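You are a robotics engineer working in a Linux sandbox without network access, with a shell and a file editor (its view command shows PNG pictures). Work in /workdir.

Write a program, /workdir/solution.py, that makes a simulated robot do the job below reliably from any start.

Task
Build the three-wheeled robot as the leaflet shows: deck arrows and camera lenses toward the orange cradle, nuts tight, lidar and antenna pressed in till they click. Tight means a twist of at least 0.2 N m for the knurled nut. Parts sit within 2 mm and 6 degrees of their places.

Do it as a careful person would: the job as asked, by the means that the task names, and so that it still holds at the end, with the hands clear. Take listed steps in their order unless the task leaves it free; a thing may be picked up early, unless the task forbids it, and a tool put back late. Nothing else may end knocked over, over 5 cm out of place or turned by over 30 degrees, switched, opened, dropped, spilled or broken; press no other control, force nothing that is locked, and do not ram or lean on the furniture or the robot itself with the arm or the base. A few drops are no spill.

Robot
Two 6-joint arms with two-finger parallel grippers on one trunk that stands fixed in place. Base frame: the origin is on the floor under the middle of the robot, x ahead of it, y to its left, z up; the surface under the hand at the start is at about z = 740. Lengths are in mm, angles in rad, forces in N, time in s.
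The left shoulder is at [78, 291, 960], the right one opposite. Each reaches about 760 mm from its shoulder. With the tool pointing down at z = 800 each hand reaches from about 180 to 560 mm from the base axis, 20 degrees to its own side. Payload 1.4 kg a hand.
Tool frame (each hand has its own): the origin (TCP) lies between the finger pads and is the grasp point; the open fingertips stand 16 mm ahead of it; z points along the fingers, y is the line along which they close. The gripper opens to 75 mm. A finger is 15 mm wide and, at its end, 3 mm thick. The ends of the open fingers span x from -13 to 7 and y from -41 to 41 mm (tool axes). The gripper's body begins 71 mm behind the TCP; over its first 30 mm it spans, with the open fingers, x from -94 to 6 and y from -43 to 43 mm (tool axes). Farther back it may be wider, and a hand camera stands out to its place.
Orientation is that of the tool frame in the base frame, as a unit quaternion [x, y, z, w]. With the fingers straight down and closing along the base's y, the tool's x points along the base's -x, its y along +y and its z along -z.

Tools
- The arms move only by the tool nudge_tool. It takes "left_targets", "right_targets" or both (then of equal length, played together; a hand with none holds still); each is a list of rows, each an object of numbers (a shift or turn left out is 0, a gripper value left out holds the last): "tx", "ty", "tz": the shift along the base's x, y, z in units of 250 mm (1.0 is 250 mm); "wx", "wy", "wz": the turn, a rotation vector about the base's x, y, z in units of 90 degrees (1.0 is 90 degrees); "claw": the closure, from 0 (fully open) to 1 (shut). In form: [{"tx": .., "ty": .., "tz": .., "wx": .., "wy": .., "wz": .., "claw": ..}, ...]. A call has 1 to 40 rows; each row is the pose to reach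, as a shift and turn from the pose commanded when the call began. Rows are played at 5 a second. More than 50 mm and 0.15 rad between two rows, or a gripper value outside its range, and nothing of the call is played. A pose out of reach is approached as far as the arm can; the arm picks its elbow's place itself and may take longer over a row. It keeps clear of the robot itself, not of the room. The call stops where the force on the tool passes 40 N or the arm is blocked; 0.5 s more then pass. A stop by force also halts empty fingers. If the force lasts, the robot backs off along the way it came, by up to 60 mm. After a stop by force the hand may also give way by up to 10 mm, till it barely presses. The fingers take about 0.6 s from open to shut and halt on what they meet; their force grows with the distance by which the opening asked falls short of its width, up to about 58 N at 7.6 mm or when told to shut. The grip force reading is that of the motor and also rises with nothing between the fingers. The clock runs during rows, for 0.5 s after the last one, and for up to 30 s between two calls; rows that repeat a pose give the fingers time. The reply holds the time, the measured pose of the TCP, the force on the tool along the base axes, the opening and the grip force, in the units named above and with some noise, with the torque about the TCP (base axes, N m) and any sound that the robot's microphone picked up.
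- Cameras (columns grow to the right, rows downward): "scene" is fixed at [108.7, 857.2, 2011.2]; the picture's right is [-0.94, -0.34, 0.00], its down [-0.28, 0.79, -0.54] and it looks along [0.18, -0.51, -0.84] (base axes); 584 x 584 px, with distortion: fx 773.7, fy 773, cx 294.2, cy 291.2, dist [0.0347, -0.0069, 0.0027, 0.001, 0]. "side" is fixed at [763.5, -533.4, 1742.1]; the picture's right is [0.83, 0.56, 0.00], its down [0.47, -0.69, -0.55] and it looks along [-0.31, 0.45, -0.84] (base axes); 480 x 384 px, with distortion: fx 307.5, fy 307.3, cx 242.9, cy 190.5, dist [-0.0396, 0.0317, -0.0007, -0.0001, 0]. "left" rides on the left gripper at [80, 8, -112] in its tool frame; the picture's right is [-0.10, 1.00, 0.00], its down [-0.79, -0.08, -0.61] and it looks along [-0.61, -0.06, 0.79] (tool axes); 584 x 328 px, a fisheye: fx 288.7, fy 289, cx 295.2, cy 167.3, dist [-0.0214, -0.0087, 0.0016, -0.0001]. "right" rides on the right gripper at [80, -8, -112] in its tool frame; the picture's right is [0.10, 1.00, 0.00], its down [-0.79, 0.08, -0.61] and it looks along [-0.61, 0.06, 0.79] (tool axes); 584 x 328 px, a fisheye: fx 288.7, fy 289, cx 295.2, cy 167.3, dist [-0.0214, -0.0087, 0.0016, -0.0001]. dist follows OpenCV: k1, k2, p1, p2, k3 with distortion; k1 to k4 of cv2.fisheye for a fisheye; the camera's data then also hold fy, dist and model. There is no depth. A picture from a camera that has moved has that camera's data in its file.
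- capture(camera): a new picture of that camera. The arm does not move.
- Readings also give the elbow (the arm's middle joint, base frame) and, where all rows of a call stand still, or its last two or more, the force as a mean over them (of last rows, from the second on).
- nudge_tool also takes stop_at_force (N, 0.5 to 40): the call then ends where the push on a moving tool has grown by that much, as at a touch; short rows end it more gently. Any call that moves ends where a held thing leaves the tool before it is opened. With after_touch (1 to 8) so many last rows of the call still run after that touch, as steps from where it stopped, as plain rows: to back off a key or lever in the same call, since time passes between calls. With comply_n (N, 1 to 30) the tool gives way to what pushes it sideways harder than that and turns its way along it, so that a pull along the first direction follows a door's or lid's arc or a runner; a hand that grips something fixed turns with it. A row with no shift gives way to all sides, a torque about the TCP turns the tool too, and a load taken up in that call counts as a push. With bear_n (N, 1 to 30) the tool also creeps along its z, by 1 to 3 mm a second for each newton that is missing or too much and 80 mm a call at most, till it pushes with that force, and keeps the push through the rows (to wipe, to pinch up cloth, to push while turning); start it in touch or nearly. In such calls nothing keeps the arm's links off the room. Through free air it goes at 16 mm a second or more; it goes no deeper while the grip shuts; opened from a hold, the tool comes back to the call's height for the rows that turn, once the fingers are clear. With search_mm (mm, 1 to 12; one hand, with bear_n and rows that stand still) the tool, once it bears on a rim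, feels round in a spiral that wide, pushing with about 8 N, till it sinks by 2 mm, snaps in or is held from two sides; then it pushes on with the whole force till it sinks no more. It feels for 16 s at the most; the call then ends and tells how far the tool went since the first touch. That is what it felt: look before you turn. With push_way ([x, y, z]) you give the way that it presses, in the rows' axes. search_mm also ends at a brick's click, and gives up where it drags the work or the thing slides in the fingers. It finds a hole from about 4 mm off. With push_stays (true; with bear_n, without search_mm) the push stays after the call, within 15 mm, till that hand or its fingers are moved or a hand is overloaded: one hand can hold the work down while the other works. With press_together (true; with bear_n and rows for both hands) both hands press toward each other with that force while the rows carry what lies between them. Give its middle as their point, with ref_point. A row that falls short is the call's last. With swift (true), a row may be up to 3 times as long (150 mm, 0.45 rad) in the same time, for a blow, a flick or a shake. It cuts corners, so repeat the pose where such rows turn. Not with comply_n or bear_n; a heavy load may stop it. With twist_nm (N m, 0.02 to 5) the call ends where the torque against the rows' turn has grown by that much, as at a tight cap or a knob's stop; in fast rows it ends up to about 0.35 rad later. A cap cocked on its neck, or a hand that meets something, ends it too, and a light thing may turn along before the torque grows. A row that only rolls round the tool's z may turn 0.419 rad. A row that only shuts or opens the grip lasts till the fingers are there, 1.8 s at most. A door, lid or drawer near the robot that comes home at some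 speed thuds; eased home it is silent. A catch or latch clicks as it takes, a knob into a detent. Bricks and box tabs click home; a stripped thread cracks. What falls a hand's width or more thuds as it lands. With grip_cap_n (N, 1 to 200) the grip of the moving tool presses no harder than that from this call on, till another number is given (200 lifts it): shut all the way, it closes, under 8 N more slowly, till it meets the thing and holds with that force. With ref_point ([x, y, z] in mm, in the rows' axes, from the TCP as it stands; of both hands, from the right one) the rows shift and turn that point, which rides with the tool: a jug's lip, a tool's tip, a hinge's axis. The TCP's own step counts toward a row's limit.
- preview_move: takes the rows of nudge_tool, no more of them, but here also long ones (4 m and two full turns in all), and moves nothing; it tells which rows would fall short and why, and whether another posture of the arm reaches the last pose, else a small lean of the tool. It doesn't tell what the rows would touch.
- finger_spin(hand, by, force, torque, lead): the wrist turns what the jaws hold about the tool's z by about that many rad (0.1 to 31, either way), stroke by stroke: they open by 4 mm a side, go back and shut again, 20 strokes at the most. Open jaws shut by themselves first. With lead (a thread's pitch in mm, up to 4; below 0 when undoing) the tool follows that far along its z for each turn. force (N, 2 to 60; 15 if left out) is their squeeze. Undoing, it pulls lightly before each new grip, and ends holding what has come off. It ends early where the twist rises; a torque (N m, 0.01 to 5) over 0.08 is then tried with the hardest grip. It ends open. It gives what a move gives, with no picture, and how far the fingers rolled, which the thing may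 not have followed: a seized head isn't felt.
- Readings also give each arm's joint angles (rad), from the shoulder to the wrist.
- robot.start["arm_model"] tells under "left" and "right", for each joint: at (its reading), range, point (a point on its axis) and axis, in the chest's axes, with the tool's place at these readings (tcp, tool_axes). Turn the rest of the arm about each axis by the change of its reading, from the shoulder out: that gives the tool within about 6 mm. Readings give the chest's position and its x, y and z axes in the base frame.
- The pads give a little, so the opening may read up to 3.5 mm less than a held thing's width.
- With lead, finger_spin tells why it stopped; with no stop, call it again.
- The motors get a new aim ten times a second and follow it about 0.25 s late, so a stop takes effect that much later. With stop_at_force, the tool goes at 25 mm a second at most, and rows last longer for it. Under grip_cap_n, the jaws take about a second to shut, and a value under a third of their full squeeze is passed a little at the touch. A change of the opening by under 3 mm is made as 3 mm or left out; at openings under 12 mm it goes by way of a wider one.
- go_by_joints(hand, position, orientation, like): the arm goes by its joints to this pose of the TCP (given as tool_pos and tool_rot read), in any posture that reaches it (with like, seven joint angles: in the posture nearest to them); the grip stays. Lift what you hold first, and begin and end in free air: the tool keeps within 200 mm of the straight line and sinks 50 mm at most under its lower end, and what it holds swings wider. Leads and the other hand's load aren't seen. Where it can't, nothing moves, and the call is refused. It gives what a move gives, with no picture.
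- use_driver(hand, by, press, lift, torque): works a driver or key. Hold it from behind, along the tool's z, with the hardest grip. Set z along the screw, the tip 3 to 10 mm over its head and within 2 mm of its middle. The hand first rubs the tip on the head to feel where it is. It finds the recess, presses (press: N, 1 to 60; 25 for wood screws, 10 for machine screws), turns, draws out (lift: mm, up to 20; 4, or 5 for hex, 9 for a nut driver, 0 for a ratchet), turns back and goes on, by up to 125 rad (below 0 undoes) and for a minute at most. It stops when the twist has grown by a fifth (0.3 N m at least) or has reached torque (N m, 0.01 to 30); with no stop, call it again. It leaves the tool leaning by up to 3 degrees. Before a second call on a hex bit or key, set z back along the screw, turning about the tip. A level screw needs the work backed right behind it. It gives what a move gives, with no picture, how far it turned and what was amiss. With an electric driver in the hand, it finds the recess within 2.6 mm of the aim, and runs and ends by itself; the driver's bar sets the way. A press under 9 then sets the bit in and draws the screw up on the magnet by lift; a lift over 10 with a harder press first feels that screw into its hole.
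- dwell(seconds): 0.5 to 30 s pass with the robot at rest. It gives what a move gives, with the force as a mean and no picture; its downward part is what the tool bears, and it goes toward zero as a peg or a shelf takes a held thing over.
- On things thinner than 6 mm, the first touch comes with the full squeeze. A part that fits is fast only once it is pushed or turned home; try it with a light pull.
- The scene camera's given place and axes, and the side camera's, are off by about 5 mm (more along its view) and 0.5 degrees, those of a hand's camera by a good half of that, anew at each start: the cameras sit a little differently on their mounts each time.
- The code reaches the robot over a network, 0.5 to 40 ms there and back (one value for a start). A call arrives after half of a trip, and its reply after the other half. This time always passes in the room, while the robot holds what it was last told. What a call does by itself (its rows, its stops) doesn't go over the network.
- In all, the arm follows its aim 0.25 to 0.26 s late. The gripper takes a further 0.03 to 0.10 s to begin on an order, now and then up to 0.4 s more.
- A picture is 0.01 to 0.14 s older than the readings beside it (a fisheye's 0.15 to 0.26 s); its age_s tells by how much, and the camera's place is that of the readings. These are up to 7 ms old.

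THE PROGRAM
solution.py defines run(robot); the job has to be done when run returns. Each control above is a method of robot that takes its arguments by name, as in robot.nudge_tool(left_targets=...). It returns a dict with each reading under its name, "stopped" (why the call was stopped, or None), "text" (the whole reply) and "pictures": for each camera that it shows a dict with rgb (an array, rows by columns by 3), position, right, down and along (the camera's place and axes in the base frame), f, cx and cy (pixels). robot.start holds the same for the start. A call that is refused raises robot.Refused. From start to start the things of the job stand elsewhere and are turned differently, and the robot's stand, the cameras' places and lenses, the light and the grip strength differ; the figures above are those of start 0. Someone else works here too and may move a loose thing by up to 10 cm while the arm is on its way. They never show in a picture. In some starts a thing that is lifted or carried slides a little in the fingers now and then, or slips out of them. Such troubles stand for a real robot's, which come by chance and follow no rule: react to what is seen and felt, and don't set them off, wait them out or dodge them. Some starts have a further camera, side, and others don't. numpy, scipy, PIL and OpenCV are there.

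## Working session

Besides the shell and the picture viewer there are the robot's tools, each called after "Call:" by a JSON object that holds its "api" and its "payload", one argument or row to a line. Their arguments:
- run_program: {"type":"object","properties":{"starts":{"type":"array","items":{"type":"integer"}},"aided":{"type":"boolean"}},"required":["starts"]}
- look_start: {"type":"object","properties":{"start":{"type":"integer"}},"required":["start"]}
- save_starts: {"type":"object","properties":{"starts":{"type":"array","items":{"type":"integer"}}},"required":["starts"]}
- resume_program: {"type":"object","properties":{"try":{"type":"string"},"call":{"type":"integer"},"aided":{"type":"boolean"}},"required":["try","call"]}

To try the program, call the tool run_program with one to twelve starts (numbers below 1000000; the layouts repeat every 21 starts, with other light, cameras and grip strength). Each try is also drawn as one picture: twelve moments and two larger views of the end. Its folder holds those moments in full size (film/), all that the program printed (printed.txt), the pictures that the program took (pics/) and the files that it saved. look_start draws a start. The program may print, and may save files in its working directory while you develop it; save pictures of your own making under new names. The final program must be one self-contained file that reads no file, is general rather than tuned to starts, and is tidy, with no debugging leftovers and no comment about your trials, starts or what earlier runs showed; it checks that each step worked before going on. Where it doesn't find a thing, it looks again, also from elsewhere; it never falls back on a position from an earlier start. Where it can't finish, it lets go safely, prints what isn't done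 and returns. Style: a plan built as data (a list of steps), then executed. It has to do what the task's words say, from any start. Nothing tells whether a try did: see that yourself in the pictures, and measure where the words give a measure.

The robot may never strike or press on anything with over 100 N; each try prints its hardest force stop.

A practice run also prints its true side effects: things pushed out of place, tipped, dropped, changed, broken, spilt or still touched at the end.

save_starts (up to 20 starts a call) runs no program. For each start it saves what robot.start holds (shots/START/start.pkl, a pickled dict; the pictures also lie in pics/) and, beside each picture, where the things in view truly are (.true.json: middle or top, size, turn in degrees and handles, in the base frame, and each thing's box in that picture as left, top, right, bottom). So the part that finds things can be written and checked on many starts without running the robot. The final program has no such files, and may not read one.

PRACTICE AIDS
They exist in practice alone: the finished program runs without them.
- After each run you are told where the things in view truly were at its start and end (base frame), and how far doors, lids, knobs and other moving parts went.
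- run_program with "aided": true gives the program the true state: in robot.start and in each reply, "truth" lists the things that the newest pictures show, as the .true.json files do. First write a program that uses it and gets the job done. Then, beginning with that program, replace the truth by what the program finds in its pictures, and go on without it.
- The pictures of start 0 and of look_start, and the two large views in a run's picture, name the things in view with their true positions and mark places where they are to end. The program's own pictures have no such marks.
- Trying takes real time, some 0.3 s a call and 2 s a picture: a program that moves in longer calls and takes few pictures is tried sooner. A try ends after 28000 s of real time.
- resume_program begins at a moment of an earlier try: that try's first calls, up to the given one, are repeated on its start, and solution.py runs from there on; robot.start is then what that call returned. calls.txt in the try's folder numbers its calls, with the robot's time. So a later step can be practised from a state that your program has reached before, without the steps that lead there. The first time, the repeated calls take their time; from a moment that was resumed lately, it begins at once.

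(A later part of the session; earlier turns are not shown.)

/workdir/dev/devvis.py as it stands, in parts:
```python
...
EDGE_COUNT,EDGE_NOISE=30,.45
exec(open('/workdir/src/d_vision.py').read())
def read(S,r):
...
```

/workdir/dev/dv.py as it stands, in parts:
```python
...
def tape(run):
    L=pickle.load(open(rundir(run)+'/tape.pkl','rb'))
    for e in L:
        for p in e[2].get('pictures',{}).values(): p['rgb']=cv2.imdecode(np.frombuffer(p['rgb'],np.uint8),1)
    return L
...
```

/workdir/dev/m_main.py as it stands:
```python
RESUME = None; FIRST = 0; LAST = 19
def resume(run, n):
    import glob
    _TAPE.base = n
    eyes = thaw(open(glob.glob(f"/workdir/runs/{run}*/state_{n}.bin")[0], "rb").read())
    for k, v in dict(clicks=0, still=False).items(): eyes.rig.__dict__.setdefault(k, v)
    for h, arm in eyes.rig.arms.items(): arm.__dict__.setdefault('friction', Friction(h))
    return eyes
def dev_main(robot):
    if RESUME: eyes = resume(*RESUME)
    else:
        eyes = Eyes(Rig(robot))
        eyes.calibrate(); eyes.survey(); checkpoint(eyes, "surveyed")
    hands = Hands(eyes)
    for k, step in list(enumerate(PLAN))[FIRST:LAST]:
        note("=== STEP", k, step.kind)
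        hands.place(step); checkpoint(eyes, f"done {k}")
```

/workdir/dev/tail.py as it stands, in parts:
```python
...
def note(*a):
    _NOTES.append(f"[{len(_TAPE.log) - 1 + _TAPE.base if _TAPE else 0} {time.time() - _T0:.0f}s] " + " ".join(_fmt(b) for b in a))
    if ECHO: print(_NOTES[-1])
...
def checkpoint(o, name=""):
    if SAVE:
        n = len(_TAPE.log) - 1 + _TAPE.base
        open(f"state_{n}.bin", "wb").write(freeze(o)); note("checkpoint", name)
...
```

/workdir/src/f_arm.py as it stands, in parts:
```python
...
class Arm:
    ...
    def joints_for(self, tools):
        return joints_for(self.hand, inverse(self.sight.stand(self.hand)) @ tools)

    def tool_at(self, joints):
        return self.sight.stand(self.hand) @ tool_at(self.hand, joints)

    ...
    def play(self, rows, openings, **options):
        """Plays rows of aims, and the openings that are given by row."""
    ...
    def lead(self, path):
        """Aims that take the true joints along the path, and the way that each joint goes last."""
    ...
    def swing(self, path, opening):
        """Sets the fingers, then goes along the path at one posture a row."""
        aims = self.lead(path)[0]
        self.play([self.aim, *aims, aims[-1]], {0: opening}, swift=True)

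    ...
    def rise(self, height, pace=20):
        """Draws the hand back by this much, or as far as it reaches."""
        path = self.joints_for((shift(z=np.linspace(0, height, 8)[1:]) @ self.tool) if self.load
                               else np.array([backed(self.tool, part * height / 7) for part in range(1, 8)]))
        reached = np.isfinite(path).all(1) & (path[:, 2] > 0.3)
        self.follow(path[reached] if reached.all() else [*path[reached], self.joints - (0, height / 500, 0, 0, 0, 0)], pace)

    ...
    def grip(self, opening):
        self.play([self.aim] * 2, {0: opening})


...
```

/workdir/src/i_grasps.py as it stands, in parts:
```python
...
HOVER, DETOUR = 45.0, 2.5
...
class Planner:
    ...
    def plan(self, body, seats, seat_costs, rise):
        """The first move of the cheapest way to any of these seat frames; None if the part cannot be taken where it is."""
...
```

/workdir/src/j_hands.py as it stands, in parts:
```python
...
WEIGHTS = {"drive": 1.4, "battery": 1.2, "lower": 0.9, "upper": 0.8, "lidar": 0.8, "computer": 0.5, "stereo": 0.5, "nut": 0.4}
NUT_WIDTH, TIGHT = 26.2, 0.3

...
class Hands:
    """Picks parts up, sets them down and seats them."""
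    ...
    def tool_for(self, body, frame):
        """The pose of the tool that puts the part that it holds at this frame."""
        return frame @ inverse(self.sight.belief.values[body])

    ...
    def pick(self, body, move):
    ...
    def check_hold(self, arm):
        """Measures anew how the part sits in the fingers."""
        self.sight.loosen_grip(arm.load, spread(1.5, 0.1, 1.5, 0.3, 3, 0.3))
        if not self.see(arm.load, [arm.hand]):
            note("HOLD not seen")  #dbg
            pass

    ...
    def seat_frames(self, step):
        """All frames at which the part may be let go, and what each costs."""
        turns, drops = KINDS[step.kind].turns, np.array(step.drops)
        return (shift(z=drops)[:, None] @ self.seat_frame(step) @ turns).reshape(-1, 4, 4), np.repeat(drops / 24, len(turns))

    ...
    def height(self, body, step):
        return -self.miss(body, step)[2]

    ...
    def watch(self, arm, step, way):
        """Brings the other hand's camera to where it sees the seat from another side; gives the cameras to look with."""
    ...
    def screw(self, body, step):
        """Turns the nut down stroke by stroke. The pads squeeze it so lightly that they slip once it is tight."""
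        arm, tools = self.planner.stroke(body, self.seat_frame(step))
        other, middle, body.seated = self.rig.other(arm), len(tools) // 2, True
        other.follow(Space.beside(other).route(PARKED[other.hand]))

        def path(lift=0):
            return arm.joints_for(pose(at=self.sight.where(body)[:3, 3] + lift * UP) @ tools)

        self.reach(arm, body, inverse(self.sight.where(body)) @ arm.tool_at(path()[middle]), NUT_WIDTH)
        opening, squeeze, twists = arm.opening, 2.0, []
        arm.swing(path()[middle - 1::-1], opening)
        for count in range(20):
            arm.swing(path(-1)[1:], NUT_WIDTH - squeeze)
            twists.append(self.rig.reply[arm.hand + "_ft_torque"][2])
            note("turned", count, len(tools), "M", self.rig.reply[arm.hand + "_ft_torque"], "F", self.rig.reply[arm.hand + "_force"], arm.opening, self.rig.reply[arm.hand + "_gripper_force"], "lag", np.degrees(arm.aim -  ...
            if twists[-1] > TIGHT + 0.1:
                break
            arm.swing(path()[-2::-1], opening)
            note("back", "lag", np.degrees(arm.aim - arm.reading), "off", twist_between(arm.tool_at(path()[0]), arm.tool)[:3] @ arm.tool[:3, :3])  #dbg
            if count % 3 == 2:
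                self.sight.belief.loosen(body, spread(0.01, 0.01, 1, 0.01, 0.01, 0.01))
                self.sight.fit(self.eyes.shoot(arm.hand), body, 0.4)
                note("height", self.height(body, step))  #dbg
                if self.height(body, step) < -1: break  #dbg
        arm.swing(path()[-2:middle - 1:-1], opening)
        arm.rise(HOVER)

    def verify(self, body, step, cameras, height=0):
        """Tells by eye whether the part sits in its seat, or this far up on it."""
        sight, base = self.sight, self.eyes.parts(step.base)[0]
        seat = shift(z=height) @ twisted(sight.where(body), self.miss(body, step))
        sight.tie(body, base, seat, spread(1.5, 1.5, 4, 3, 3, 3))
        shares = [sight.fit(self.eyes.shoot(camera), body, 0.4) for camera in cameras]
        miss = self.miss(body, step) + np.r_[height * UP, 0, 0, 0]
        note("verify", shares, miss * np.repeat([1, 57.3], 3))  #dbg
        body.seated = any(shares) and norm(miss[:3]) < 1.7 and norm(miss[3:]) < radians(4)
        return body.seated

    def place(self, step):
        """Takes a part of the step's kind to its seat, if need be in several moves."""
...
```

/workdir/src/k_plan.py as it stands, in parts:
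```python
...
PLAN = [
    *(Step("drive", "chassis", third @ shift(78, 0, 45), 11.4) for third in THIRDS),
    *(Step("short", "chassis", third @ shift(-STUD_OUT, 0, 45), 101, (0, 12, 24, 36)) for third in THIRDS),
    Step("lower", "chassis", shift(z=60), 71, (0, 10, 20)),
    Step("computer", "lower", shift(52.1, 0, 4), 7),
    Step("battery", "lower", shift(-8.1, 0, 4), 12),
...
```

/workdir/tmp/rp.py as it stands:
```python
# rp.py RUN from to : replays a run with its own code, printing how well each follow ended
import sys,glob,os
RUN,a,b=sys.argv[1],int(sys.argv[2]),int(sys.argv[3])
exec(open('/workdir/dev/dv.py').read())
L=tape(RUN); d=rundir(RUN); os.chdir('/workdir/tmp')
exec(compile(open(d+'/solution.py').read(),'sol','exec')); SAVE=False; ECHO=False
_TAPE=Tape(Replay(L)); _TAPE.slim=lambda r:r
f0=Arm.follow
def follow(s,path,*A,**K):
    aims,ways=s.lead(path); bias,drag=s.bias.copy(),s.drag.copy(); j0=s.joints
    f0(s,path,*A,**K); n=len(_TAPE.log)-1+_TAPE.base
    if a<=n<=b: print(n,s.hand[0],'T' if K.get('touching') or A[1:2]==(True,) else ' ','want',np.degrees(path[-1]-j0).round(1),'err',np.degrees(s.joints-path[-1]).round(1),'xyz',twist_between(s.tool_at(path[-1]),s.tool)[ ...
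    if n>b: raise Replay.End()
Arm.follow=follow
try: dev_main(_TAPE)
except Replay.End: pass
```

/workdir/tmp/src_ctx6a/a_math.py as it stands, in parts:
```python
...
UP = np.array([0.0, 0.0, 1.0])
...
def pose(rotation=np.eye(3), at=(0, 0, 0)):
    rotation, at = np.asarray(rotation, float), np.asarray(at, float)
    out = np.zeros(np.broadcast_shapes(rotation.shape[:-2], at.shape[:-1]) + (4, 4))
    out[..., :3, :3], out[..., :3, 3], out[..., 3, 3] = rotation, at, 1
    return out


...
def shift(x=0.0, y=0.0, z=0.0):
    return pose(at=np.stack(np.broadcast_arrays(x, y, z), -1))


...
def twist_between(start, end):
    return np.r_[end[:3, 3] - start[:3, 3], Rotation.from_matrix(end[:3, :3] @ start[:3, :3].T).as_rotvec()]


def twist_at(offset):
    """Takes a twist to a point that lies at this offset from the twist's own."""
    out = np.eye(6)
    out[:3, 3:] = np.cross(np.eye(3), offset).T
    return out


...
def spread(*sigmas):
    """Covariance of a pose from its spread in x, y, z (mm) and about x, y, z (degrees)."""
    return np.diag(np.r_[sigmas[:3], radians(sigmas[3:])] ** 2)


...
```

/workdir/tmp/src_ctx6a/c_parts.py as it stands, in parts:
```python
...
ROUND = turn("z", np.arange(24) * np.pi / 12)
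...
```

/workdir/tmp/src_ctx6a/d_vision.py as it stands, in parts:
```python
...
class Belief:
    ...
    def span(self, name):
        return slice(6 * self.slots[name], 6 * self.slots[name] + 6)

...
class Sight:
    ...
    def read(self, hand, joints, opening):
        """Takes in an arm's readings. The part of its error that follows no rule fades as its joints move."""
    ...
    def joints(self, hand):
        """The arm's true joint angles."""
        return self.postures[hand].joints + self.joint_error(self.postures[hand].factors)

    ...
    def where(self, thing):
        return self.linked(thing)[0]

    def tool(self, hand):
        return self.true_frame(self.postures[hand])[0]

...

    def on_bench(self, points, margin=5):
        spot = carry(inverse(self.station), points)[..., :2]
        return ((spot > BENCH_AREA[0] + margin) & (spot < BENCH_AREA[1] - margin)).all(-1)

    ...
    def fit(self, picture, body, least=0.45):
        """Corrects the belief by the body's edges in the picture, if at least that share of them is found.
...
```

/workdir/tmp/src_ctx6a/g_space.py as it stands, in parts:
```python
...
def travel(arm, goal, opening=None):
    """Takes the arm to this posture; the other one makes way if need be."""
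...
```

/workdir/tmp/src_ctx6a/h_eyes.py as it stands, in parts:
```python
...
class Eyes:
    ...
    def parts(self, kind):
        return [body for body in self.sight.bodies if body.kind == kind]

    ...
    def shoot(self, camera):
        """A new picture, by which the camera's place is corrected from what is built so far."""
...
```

```bash
cd /workdir; W=220 ./n 023 | tail -75
```

```text
/workdir/runs/023_start14
[41 3s] plan nut direct 2.75 best 2.75 pick 2.44 seat 1.52
[41 3s] move right 26.20 True [488.03 -21.24 864.72] [ -10.57 37.22 107.99 36.89 -11.89 -100.18] [33.47 53.47 48.43 63.96 0.55 3.5 ]
[48 10s] pick miss [ 0.42 0.62 1.19 -0.07 0.06 0.24] above 18.30 opening 42.20
[50 12s] gripped 25.70 26.20 50.50
[62 29s] approach [-1.51 -0.32 4.13 2.06 -3.66 -0. ] lean [ 1.91 -3.31 -0. ]
[63 30s] rub 0 [-1.11 2.65 1.51 1.87 -3.36 -0. ] swing 7 lag [ 0.45 1.52 -0.2 -0.06 -0.14 0. ]
[64 32s] rub 1 [-1.72 0.87 -0.63 1.86 -3.09 -0. ] swing 7.00 lag [-0.61 1.85 -0.43 0.06 0.13 0.14]
[65 33s] rub 2 [-1.3 2.37 -0.28 1.89 -3.12 -0. ] swing 8.49 lag [ 0.72 1.9 -0.37 -0.03 0.05 0.01]
[66 34s] rub 3 [-1.91 0.56 -0.68 1.72 -3.01 -0. ] swing 10.09 lag [-0.96 1.89 -0.46 -0.22 -0.03 0.11]
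[67 36s] rub 4 [-1.14 3.66 -0.34 1.72 -3.06 -0. ] swing 11.56 lag [ 0.87 1.76 -0.18 -0.41 -0.37 0.01]
[68 38s] rub 5 [-1.15 -0.05 -0.63 2.16 -2.81 -0. ] swing 12.53 lag [-0.99 2.05 -0.58 -0.23 0.55 0.13]
[69 40s] rub 6 [-0.53 3.4 -1.13 1.66 -3.19 -0. ] swing 13.24 lag [ 1.04 1.81 -0.54 -0.21 -0.53 0.01]
[70 43s] rub 7 [ 0.17 -2.52 -7.47 1.49 -2.89 -0. ] swing 14.06 lag [-1.12 1.23 -0.79 0.27 -0.16 0.13]
[76 48s] verify (0.90 0.78) [-0.17 0.13 0.74 -0.33 0.87 0. ]
[84 55s] pick miss [ 0.02 -0.86 0.51 0.22 0.18 0.03] above 25.99 opening 42.20
[86 60s] turned 0 11 M (0.05 0.14 0.09) F (-6.80 -5.50 -0.60) 26.40 14.80 lag [ 0.3 1.45 -0.67 1. 1.43 2.16] off [ 0.28 1.6 -1.46]
[87 62s] back lag [-0.39 1.36 -0.82 1.04 -1.29 -1.82] off [-0.24 -1.3 0.32]
[88 65s] turned 1 11 M (-0.01 0.13 0.13) F (-6.40 -5.90 0.50) 26.20 15.50 lag [ 0.33 2.42 -2.65 2.48 1.46 2.09] off [ 0.55 1.62 -1.01]
[89 68s] back lag [-0.44 1.65 -1.34 1.22 -1.01 -1.83] off [-1.19 0.02 0.52]
[90 71s] turned 2 11 M (0.00 0.17 0.06) F (-3.40 -4.40 0.20) 26.20 14.90 lag [ 0.4 1.59 -0.95 1.45 1.59 2.39] off [-0.05 2.4 -1.29]
[91 73s] back lag [-0.41 1.08 -0.39 0.93 -0.99 -1.83] off [-1.26 -1.81 1.01]
[93 75s] height 4.69
[94 78s] turned 3 11 M (-0.02 0.16 0.13) F (-4.50 -3.30 0.10) 26.20 15.10 lag [ 0.25 1.81 -1. 1.31 1.35 2.21] off [-0.4 2.23 -1.98]
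[95 80s] back lag [-0.34 1.75 -1.66 1.5 -0.98 -1.93] off [-0.32 -0.29 0.55]
[96 84s] turned 4 11 M (-0.02 0.17 0.12) F (-6.20 -5.40 0.30) 26.40 14.40 lag [ 0.19 1.23 -0.48 1. 1.34 1.97] off [ 1.37 2.38 -0.83]
[97 86s] back lag [-0.39 1.57 -1.35 1.51 -1.12 -1.71] off [-0.61 -1.4 0.82]
[98 89s] turned 5 11 M (0.15 -0.08 0.05) F (-7.80 -6.30 0.00) 26.20 15.10 lag [ 0.28 1.93 -1.76 1.58 1.17 1.28] off [ 0.33 1.18 -0.8 ]
[99 92s] back lag [-0.38 1.39 -1.34 1.52 -1.11 -1.83] off [ 0.05 -1.19 2.15]
[101 93s] height 3.46
[102 96s] turned 6 11 M (-0.01 0.11 0.09) F (-4.40 -4.60 -0.90) 26.20 15.10 lag [ 0.33 2.18 -2.24 2. 1.34 1.89] off [0.05 1.21 0.04]
[103 98s] back lag [-0.43 1.57 -1.51 1.64 -1.22 -1.91] off [-0.37 -1.17 1.46]
[104 101s] turned 7 11 M (0.01 0.09 0.13) F (-5.90 -5.90 0.90) 26.20 15.30 lag [ 0.39 1.14 -0.26 0.77 1.47 2.37] off [ 0.13 1.54 -0.52]
[105 103s] back lag [-0.37 1.17 -0.44 0.93 -1. -1.79] off [-1.25 -1.99 0.12]
[106 106s] turned 8 11 M (-0.01 0.13 0.10) F (-7.40 -6.60 0.20) 26.20 14.70 lag [ 0.39 1.78 -1.37 1.59 1.47 2.47] off [-0.06 1.57 -1.06]
[107 109s] back lag [-0.24 1.45 -1.2 1.24 -0.98 -1.67] off [ 0.43 -1.1 0.62]
[109 110s] height 2.18
[110 114s] turned 9 11 M (-0.01 0.17 0.07) F (-7.20 -6.10 0.30) 26.20 15.10 lag [ 0.11 2.47 -2.49 2.29 1.47 2.32] off [ 1.62 1.84 -2.02]
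[111 116s] back lag [-0.35 1.13 -0.7 1.02 -1.08 -1.61] off [-0.19 -1.65 1.32]
[112 120s] turned 10 11 M (0.04 0.09 0.08) F (-6.70 -5.70 0.60) 26.20 14.70 lag [ 0.28 1.02 -0.23 0.78 1.47 2.24] off [ 1.34 1.89 -0.14]
[113 122s] back lag [-0.51 1.3 -0.8 1.11 -1.09 -1.9 ] off [-1.78 -1.17 0.87]
[114 125s] turned 11 11 M (-0.02 0.15 0.12) F (-6.10 -6.20 -0.80) 26.20 15.30 lag [ 0.34 1.82 -1.63 1.84 1.26 2.14] off [ 0.05 1.86 -0.22]
[115 127s] back lag [-0.4 1.44 -0.8 1.04 -1.21 -1.68] off [-1.08 -1.63 -0.59]
[117 129s] height 0.93
[118 132s] turned 12 11 M (-0.02 0.18 0.07) F (-6.50 -5.50 -0.70) 26.20 15.30 lag [ 0.24 1.92 -1.09 1.33 1.58 2.61] off [ 0.41 2.06 -3.24]
[119 134s] back lag [-0.41 1.43 -1.07 1.13 -1.29 -1.77] off [-0.23 -0.93 0.51]
[120 138s] turned 13 11 M (0.00 0.15 0.10) F (-7.30 -6.00 0.40) 26.40 14.90 lag [ 0.21 1.7 -1.45 1.61 1.44 1.86] off [ 1.75 2.01 -0.62]
[121 140s] back lag [-0.42 1.63 -1.24 1.3 -1.21 -1.8 ] off [-0.95 -1.11 -0.26]
[122 144s] TEXT (stopped in row 13 (right hand): the held thing left the tool; the commanded pose is now the measured one)
[122 144s] Traceback (most recent call last):
 File "solution.py", line 2282, in run
 try: dev_main(_TAPE)
 ~~~~~~~~^^^^^^^
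 File "solution.py", line 2292, in dev_main
 hands.place(PLAN[13])
 ~~~~~~~~~~~^^^^^^^^^^
 File "solution.py", line 2208, in place
 elif self.seat(move.arm, step, move):
 ~~~~~~~~~^^^^^^^^^^^^^^^^^^^^^^
 File "solution.py", line 2141, in seat
 self.screw(body, step)
 ~~~~~~~~~~^^^^^^^^^^^^
 File "solution.py", line 2171, in screw
 arm.swing(path(-1)[1:], NUT_WIDTH - squeeze)
 ~~~~~~~~~^^^^^^^^^^^^^^^^^^^^^^^^^^^^^^^^^^^
 File "solution.py", line 1329, in swing
 self.play([self.aim, *aims, aims[-1]], {0: opening}, swift=True)
 ~~~~~~~~~^^^^^^^^^^^^^^^^^^^^^^^^^^^^^^^^^^^^^^^^^^^^^^^^^^^^^^^
 File "solution.py", line 1290, in play
 raise Trouble(f"the {self.hand} arm was stopped: {reply['stopped'] or short[0]}")
<run_path>.Trouble: the right arm was stopped: stopped in row 13 (right hand): the held thing left the tool; the commanded pose is now the measured one
```

```bash
cd /workdir; cat > tmp/t.py <<'E'
exec(open('/workdir/dev/dv.py').read())
L=tape(23)
print(L[-1][2]['text']); print([l for l in L[-3][2]['text'].split('\n') if l.startswith('right')])
for i,(n,kw,r,dt) in enumerate(L):
    if n=='capture' or i==0:
        t=[t for t in r.get('truth',[]) if 'nut' in t['name'] and t['centre'][2]>800]
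        if t: print(i+41,t[0]['centre'],t[0]['yaw'],t[0].get('tilt'),end='; ')
E
OMP_NUM_THREADS=1 python tmp/t.py | grep -v "^left\|^chest"; ls runs/023*/film
```

```text
t: 250.2
right_tool_pos: [496.0, -18.1, 881.5]
right_tool_rot: [0.373, 0.902, -0.055, 0.211]
right_force: [1.3, 0.7, 0.3]
right_ft_torque: [-0.03, -0.01, 0.01]
right_gripper_width: 24.1
right_gripper_force: 0.9
right_joint angles: [0.628, 1.0, 0.0, 0.726, 1.279, 1.991, 1.386]
right_elbow: [256.0, -157.9, 1103.1]
right joints allow a turn about the tool's z of: [0.524, -0.349]
stopped in row 13 (right hand): the held thing left the tool; the commanded pose is now the measured one
['right_tool_pos: [485.0, -8.1, 877.0]', 'right_tool_rot: [0.358, 0.914, -0.046, 0.185]', 'right_force: [-7.3, -6.0, 0.4]', 'right_ft_torque: [0.0, 0.15, 0.1]', 'right_gripper_width: 26.4', 'right_gripper_force: 14.9', 'right_joint angles: [0.639, 1.002, 0.0, 0.737, 1.279, 1.934, 1.365]', 'right_elbow: [255.1, -156.0, 1102.0]', "right joints allow a turn about the tool's z of: [0.524, -0.349]"]
56 [485.0, -15.0, 888.0] -52.0 1; 60 [487.0, -26.0, 885.0] -52.0 4; 61 [487.0, -26.0, 885.0] -52.0 4; 75 [492.0, -22.0, 873.0] -52.0 0; 76 [492.0, -22.0, 873.0] -52.0 0; 80 [492.0, -22.0, 873.0] -52.0 0; 83 [492.0, -22.0, 873.0] -52.0 0; 93 [491.0, -21.0, 871.0] -142.0 0; 101 [491.0, -21.0, 870.0] 128.0 0; 109 [491.0, -21.0, 869.0] 37.0 0; 117 [491.0, -21.0, 868.0] -53.0 0; 
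00_75s.png
01_89s.png
02_99s.png
03_105s.png
04_118s.png
05_131s.png
06_149s.png
07_169s.png
08_192s.png
09_203s.png
10_230s.png
11_250s.png
```

View /workdir/runs/023_start14/film.png

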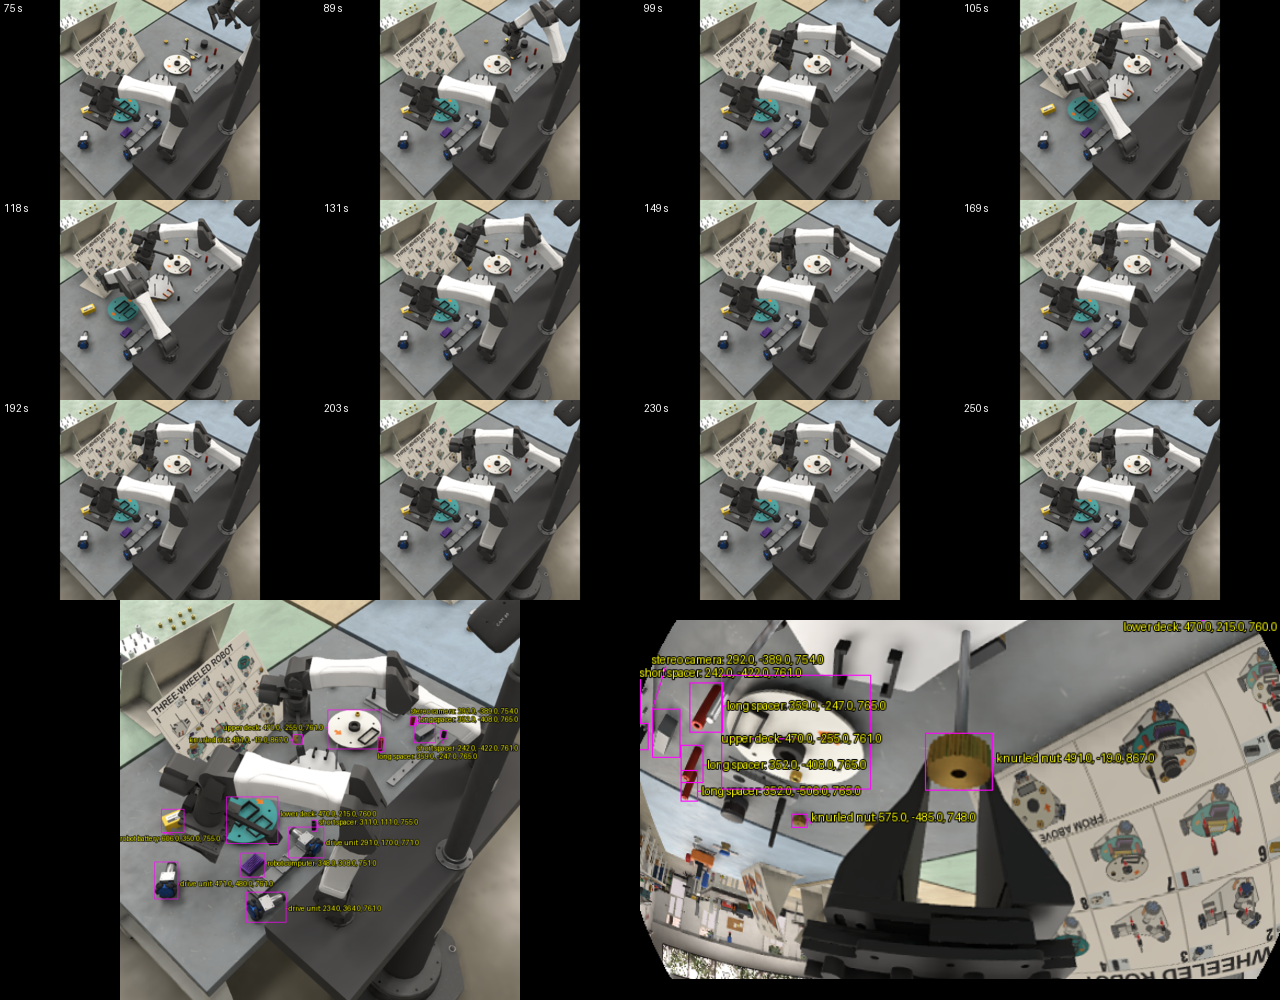

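```bash
cd /workdir
python - <<'E'
p='src/j_hands.py'; s=open(p).read()
a=s.index("        opening, squeeze, twists = arm.opening"); b=s.index("    def verify(")
s=s[:a]+'''        opening, squeeze, advance = arm.opening, 2.0, PITCH / len(ROUND)
        arm.swing(path()[middle - 1::-1], opening)
        for count in range(90):
            postures, twist = path(-1), 0
            done = int(np.clip((self.height(body, step) - 0.3) / advance, 1, len(tools) - 1))
            arm.swing(postures[1:done + 1], NUT_WIDTH - squeeze)
            while (twist := self.rig.reply[arm.hand + "_ft_torque"][2] - 0.11) < 0.12 and done < len(tools) - 1:
                note("creep", done, self.height(body, step) - done * advance, "M", self.rig.reply[arm.hand + "_ft_torque"])  #dbg
                done += 1
                arm.play(arm.lead(postures[done:done + 1])[0], {}, swift=True)
            note("turned", count, done, "M", self.rig.reply[arm.hand + "_ft_torque"], "F", self.rig.reply[arm.hand + "_force"], arm.opening, self.rig.reply[arm.hand + "_gripper_force"], "lag", np.degrees(arm.aim - arm.reading), "off", twist_between(arm.tool_at(path()[done]), arm.tool)[:3] @ arm.tool[:3, :3])  #dbg
            self.sight.nudge([body], -done * advance * UP, spread(0.01, 0.01, 0.2, 0.01, 0.01, 0.01))
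            if twist > TIGHT:
                break
            squeeze += 0.7 * (twist > 0.12)
            arm.swing(path()[done - 1::-1], opening)
            if count % 3 == 2:
                self.sight.fit(self.eyes.shoot(arm.hand), body, 0.4)
                note("height", self.height(body, step))  #dbg
        arm.swing(path()[done:done + 1], opening)
        arm.rise(HOVER)

'''+s[b:]
s=s.replace("NUT_WIDTH, TIGHT = 26.2, 0.3","NUT_WIDTH, PITCH, TIGHT = 26.2, 1.0, 0.3")
open(p,'w').write(s)
p='src/d_vision.py'; s=open(p).read()
s=s.replace('''    def on_bench(self''','''    def nudge(self, bodies, step, cov):
        """Takes these bodies to have moved as one by this step, give or take a twist about the first."""
        origin, levers = self.where(bodies[0])[:3, 3], np.zeros((len(self.belief.cov), 6))
        for body in bodies:
            levers[self.belief.span(body)] = twist_at(self.where(body)[:3, 3] - origin)
            self.belief.values[body] = pose(at=step) @ self.belief.values[body]
        self.belief.cov += levers @ cov @ levers.T

    def on_bench(self''')
open(p,'w').write(s)
E
cat > dev/m_x2.py <<'E'
exec(open("/workdir/dev/m_main.py").read())
TIGHT = 0.75
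def dev_main(robot):
    eyes = resume("013", 41); hands = Hands(eyes); rig = eyes.rig
    try: hands.place(PLAN[13])
    except Trouble as t:
        note("TROUBLE", t); arm = rig.arms["right"]; arm.grip(42); arm.rise(50)
    note([a.friction.factors for a in eyes.rig.arms.values()])
    body = eyes.parts("antenna")[0]; step = PLAN[16]
    move = hands.planner.plan(body, *hands.seat_frames(step), 24); note(move.arm.hand, move.width, move.final, move.grasp)
    hands.pick(body, move); arm = move.arm
    travel(arm, arm.joints_for(shift(z=30) @ hands.tool_for(body, move.target))); hands.check_hold(arm)
    for c in hands.watch(arm, step, arm.joints[None]): eyes.shoot(c)
    checkpoint(eyes)
E
python dev/build.py dev/m_x2.py
```

```text
built 2315 lines
```

Call:
{"api": "resume_program", "payload": {
  "try": "013_start14",
  "call": 41,
  "aided": true
}}

```text
start 14: the program ran to its end; ended at 560 s after 319 calls; force stops 0; side effects: ov antenna is still touched; picture: runs/024_start14/film.png
truly, at the start (base frame, mm): drive unit middle [234.0, 364.0, 761.0], turned 76.0 degrees; drive unit middle [471.0, 480.0, 761.0], turned 135.0 degrees; drive unit middle [291.0, 170.0, 771.0], turned 180.0 degrees; short spacer middle [285.0, -45.0, 755.0], turned 93.0 degrees; short spacer middle [311.0, 111.0, 755.0], turned -38.0 degrees; short spacer middle [242.0, -422.0, 761.0], turned 21.0 degrees; long spacer middle [352.0, -408.0, 765.0], turned -141.0 degrees; long spacer middle [352.0, -506.0, 765.0], turned -76.0 degrees; long spacer middle [359.0, -247.0, 765.0], turned -102.0 degrees; lower deck middle [470.0, 215.0, 760.0], turned -90.0 degrees; upper deck middle [470.0, -255.0, 761.0], turned -90.0 degrees; robot battery middle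 [606.0, 350.0, 755.0], turned 71.0 degrees; robot computer middle [348.0, 308.0, 751.0], turned 92.0 degrees; stereo camera middle [292.0, -389.0, 754.0], turned -100.0 degrees; knurled nut middle [575.0, -485.0, 748.0], turned 81.0 degrees; knurled nut middle [435.0, -371.0, 748.0], turned 6.0 degrees
truly, at the end (base frame, mm): drive unit middle [234.0, 364.0, 761.0], turned 76.0 degrees; drive unit middle [471.0, 480.0, 761.0], turned 135.0 degrees; drive unit middle [291.0, 170.0, 771.0], turned 180.0 degrees; short spacer middle [285.0, -45.0, 755.0], turned 93.0 degrees; short spacer middle [311.0, 111.0, 755.0], turned -38.0 degrees; short spacer middle [242.0, -422.0, 761.0], turned 21.0 degrees; long spacer middle [352.0, -408.0, 765.0], turned -141.0 degrees; long spacer middle [352.0, -506.0, 765.0], turned -76.0 degrees; long spacer middle [359.0, -247.0, 765.0], turned -102.0 degrees; lower deck middle [470.0, 215.0, 760.0], turned -90.0 degrees; upper deck middle [470.0, -255.0, 761.0], turned -90.0 degrees; robot battery middle [606.0, 350.0, 755.0], turned 71.0 degrees; robot computer middle [348.0, 308.0, 751.0], turned 92.0 degrees; stereo camera middle [292.0, -389.0, 754.0], turned -100.0 degrees; knurled nut middle [575.0, -485.0, 748.0], turned 81.0 degrees; knurled nut middle [491.0, -23.0, 867.0], turned -54.0 degrees
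calls 319 pics 47 real 423s in calls 407s
```

```bash
cd /workdir; W=200 ./n 024 | grep -v "turned [1-9] " | tail -64
```

```text
[228 272s] turned 50 1 M (-0.06 0.05 0.40) F (8.60 3.30 0.70) 26.00 49.40 lag [ 0.16 -2.22 1.25 -0.99 1.47 3.85] off [-3.16 -0.99 0.94]
[231 275s] height -0.14
[232 276s] turned 51 1 M (-0.01 0.11 0.39) F (7.90 4.60 1.10) 26.00 50.20 lag [ 0.22 -1.94 0.55 -0.4 1.53 3.8 ] off [-2.36 -0.93 1.45]
[234 279s] turned 52 1 M (-0.04 0.08 0.38) F (6.50 2.70 0.90) 26.00 50.30 lag [ 0.23 -1.91 0.66 -0.62 1.35 3.71] off [-2.04 -0.77 0.63]
[236 282s] turned 53 1 M (-0.03 0.05 0.35) F (7.80 3.20 -0.60) 26.00 49.50 lag [ 0.26 -1.58 0.22 -0.26 1.37 3.67] off [-2.24 -0.84 -0.13]
[239 284s] height -0.22
[240 286s] turned 54 1 M (0.04 0.02 0.39) F (8.90 4.20 1.40) 26.00 49.60 lag [ 0.08 -2. 1.05 -0.89 1.13 3.83] off [-3. -0.94 0.15]
[242 288s] turned 55 1 M (-0.06 0.16 0.38) F (9.30 4.30 1.50) 26.00 49.30 lag [ 0.25 -2.32 1.56 -1.2 1.53 3.46] off [-3.04 -1.27 0.27]
[244 291s] turned 56 1 M (-0.03 0.06 0.39) F (8.40 3.60 0.20) 26.00 49.60 lag [ 0.18 -2.37 1.3 -1.07 1.35 3.84] off [-2.14 -0.89 1.73]
[247 294s] height -0.11
[248 296s] turned 57 1 M (-0.04 0.10 0.38) F (8.60 4.10 -1.00) 26.00 49.80 lag [ 0.12 -1.7 -0.01 0.19 1.51 3.73] off [-3.03 -0.71 2.27]
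[250 298s] turned 58 1 M (-0.01 0.06 0.42) F (7.90 3.80 0.70) 26.00 50.40 lag [ 0.32 -2.53 1.74 -1.51 1.53 3.79] off [-1.82 -1.17 0.83]
[252 301s] turned 59 1 M (-0.03 0.08 0.38) F (7.70 3.70 0.90) 26.00 49.60 lag [ 0.27 -2.42 1.73 -1.47 1.53 3.83] off [-2.63 -1.16 0.29]
[255 303s] height 0.07
[256 305s] turned 60 1 M (-0.06 0.03 0.38) F (7.60 4.00 1.70) 26.00 50.50 lag [ 0.18 -2.38 1.26 -0.95 1.47 3.8 ] off [-2.39 -0.97 2.01]
[258 307s] turned 61 1 M (-0.01 0.05 0.42) F (6.80 3.30 1.00) 26.00 49.50 lag [ 0.24 -2.41 1.15 -1.03 1.36 4.06] off [-1.09 -0.86 2.39]
[260 309s] turned 62 1 M (-0.06 0.09 0.40) F (7.50 3.50 0.30) 26.00 49.80 lag [ 0.14 -2.35 1.33 -1.03 1.25 3.65] off [-2.47 -0.97 1.56]
[263 312s] height 0.19
[264 313s] turned 63 1 M (0.00 0.05 0.42) F (8.40 3.80 1.10) 26.00 50.30 lag [ 0.2 -2.33 1.11 -0.84 1.44 3.72] off [-2.06 -0.97 2.2 ]
[266 316s] turned 64 1 M (-0.04 0.06 0.43) F (9.30 3.90 0.30) 26.00 50.40 lag [ 0.14 -2.36 1.01 -0.71 1.24 3.67] off [-1.76 -1. 2.86]
[268 319s] turned 65 1 M (-0.06 0.07 0.42) F (8.70 4.20 1.70) 26.00 49.90 lag [ 0.18 -2.22 1.04 -0.7 1.52 3.81] off [-2.88 -1.16 1.83]
[271 321s] height 0.28
[272 323s] turned 66 1 M (-0.05 0.08 0.40) F (8.10 4.40 0.60) 26.00 50.30 lag [ 0.21 -2.03 0.76 -0.53 1.63 3.78] off [-2.79 -0.92 1.45]
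[274 326s] turned 67 1 M (-0.03 0.18 0.41) F (8.70 3.80 2.20) 26.00 50.50 lag [ 0.21 -2.15 0.89 -0.77 1.35 3.96] off [-1.77 -0.97 1.54]
[276 328s] turned 68 1 M (-0.04 0.04 0.37) F (7.90 3.70 0.20) 26.00 49.80 lag [ 0.44 -2.17 0.83 -0.77 1.65 3.81] off [-0.68 -1.12 1.49]
[279 331s] height 0.36
[280 332s] turned 69 1 M (-0.02 0.05 0.40) F (8.40 4.10 1.80) 26.00 49.70 lag [ 0.25 -2.08 0.71 -0.51 1.48 3.72] off [-1.74 -0.95 1.86]
[282 335s] turned 70 1 M (-0.05 0.09 0.41) F (7.40 3.80 -0.30) 26.00 50.10 lag [ 0.14 -1.98 0.73 -0.57 1.35 3.77] off [-2.72 -0.79 1.18]
[284 337s] turned 71 1 M (0.00 0.06 0.36) F (8.30 4.50 0.00) 26.00 49.50 lag [ 0.1 -1.84 0.22 -0.08 1.12 3.63] off [-1.98 -0.81 2.16]
[287 340s] height 0.31
[288 341s] turned 72 1 M (-0.06 0.08 0.40) F (8.00 4.20 1.20) 26.00 49.90 lag [ 0.31 -1.65 0.48 -0.51 1.43 3.78] off [-2.04 -0.97 -0.65]
[290 344s] turned 73 1 M (-0.05 0.02 0.41) F (9.00 4.00 -0.70) 26.00 50.00 lag [ 0.31 -2.02 0.46 -0.38 1.36 3.75] off [-0.74 -1.11 2.06]
[292 346s] turned 74 1 M (-0.05 0.04 0.41) F (7.90 4.40 0.20) 26.00 50.20 lag [ 0.22 -2.44 1.64 -1.31 1.37 3.8 ] off [-2.42 -1.4 0.83]
[295 348s] height 0.45
[296 350s] turned 75 3 M (-0.02 0.06 0.38) F (6.20 3.00 0.00) 26.20 49.90 lag [ 0.27 -1.76 0.43 0.02 1.81 4.08] off [-3.3 -0.4 1.24]
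[298 353s] turned 76 1 M (-0.01 0.01 0.40) F (8.10 3.50 0.50) 26.00 49.80 lag [ 0.32 -1.89 0.52 -0.44 1.47 3.8 ] off [-1.63 -1.22 0.87]
[300 355s] turned 77 1 M (-0.04 0.04 0.43) F (8.00 3.20 1.10) 26.00 49.50 lag [ 0.24 -1.88 0.51 -0.37 1.36 3.62] off [-2.05 -1.06 1.07]
[303 357s] height 0.43
[304 359s] turned 78 3 M (-0.02 0.10 0.42) F (8.90 3.30 -0.40) 26.20 49.90 lag [ 0.24 -1.94 0.46 0.08 1.82 4.21] off [-2.7 -0.5 2.37]
[306 362s] turned 79 1 M (-0.03 0.05 0.39) F (7.90 2.90 0.30) 26.00 50.30 lag [ 0.23 -1.8 0.51 -0.48 1.34 3.74] off [-2.2 -0.9 0.37]
[308 364s] turned 80 1 M (-0.06 0.15 0.41) F (8.60 3.40 1.30) 26.00 50.40 lag [ 0.15 -1.88 0.96 -0.76 1.45 3.8 ] off [-3.84 -1.06 -0.42]
[311 366s] height 0.43
[312 368s] turned 81 3 M (-0.03 0.07 0.41) F (7.10 3.90 0.50) 26.20 50.10 lag [ 0.29 -2.06 0.75 -0.15 2.05 4.24] off [-3.33 -0.5 2.1 ]
[314 371s] turned 82 1 M (-0.05 0.13 0.40) F (7.80 4.70 0.80) 26.00 49.70 lag [ 0.16 -1.96 0.58 -0.34 1.5 3.8 ] off [-2.97 -0.94 1.75]
[316 373s] turned 83 1 M (-0.02 0.09 0.40) F (7.60 4.30 0.40) 26.00 49.20 lag [ 0.13 -2.2 1.46 -1.27 1.11 3.62] off [-2.77 -0.98 -0.23]
[319 376s] height 0.45
[320 378s] turned 84 3 M (-0.02 0.04 0.44) F (8.30 3.60 0.50) 26.00 49.50 lag [ 0.35 -1.97 0.74 -0.2 2.16 4.33] off [-3.51 -0.65 1.58]
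[322 381s] turned 85 1 M (-0.01 0.08 0.39) F (7.80 2.70 1.90) 26.00 49.90 lag [ 0.26 -2.39 1.68 -1.41 1.46 3.78] off [-2.62 -1.27 0.19]
[324 383s] turned 86 1 M (-0.01 0.05 0.38) F (8.40 3.20 1.20) 26.00 50.10 lag [ 0.2 -2.07 0.95 -0.76 1.13 3.5 ] off [-1.94 -1.18 0.68]
[327 385s] height 0.43
[328 387s] turned 87 3 M (-0.03 0.09 0.43) F (7.90 4.60 0.40) 26.20 50.30 lag [ 0.18 -2.18 0.97 -0.25 1.73 4.36] off [-3.68 -0.71 2.44]
[330 390s] turned 88 1 M (0.01 0.04 0.42) F (8.30 4.10 1.50) 26.00 50.00 lag [ 0.25 -2.06 0.98 -0.97 1.32 3.78] off [-1.77 -0.74 0.41]
[332 392s] turned 89 1 M (-0.05 0.05 0.39) F (7.40 4.00 0.50) 26.00 50.30 lag [ 0.22 -2.38 1.1 -0.77 1.53 3.9 ] off [-2.11 -1.16 2.65]
[335 395s] height 0.47
[339 398s] verify (0.72) [ 0.22 1.11 -0.3 -1.63 0.04 0. ]
[339 398s] ([1. 1. 1. 1. 1. 1. 1. 1. 1. 1. 1. 1. 0.] [0.98 1. 0.95 0.98 1. 1.12 1. 1.02 0.66 0.92 0.99 1. 0. ])
[339 399s] plan antenna direct 0.33 best 0.33 pick 0.33 seat 0.33
[339 399s] right 8.30 True [[-0. -1. -0. 0. ]
 [-0.99 0. -0.13 1.5 ]
 [ 0.13 0. -0.99 46.4 ]
 [ 0. 0. 0. 1. ]]
[348 407s] pick miss [ 0.21 -1.14 -0.18 0.13 0.06 0.03] above 37.00 opening 24.30
[350 408s] gripped 8.00 8.30 50.10
[360 423s] checkpoint 
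```

```bash
cd /workdir; ls; wc -l src/*.py
```

```text
dev
n
pics
runs
shots
solution.py
src
start0
tmp
   153 src/a_math.py
   135 src/b_shapes.py
   173 src/c_parts.py
   496 src/d_vision.py
   219 src/e_search.py
   237 src/f_arm.py
   141 src/g_space.py
   133 src/h_eyes.py
   182 src/i_grasps.py
   344 src/j_hands.py
    15 src/k_plan.py
  2228 total
```

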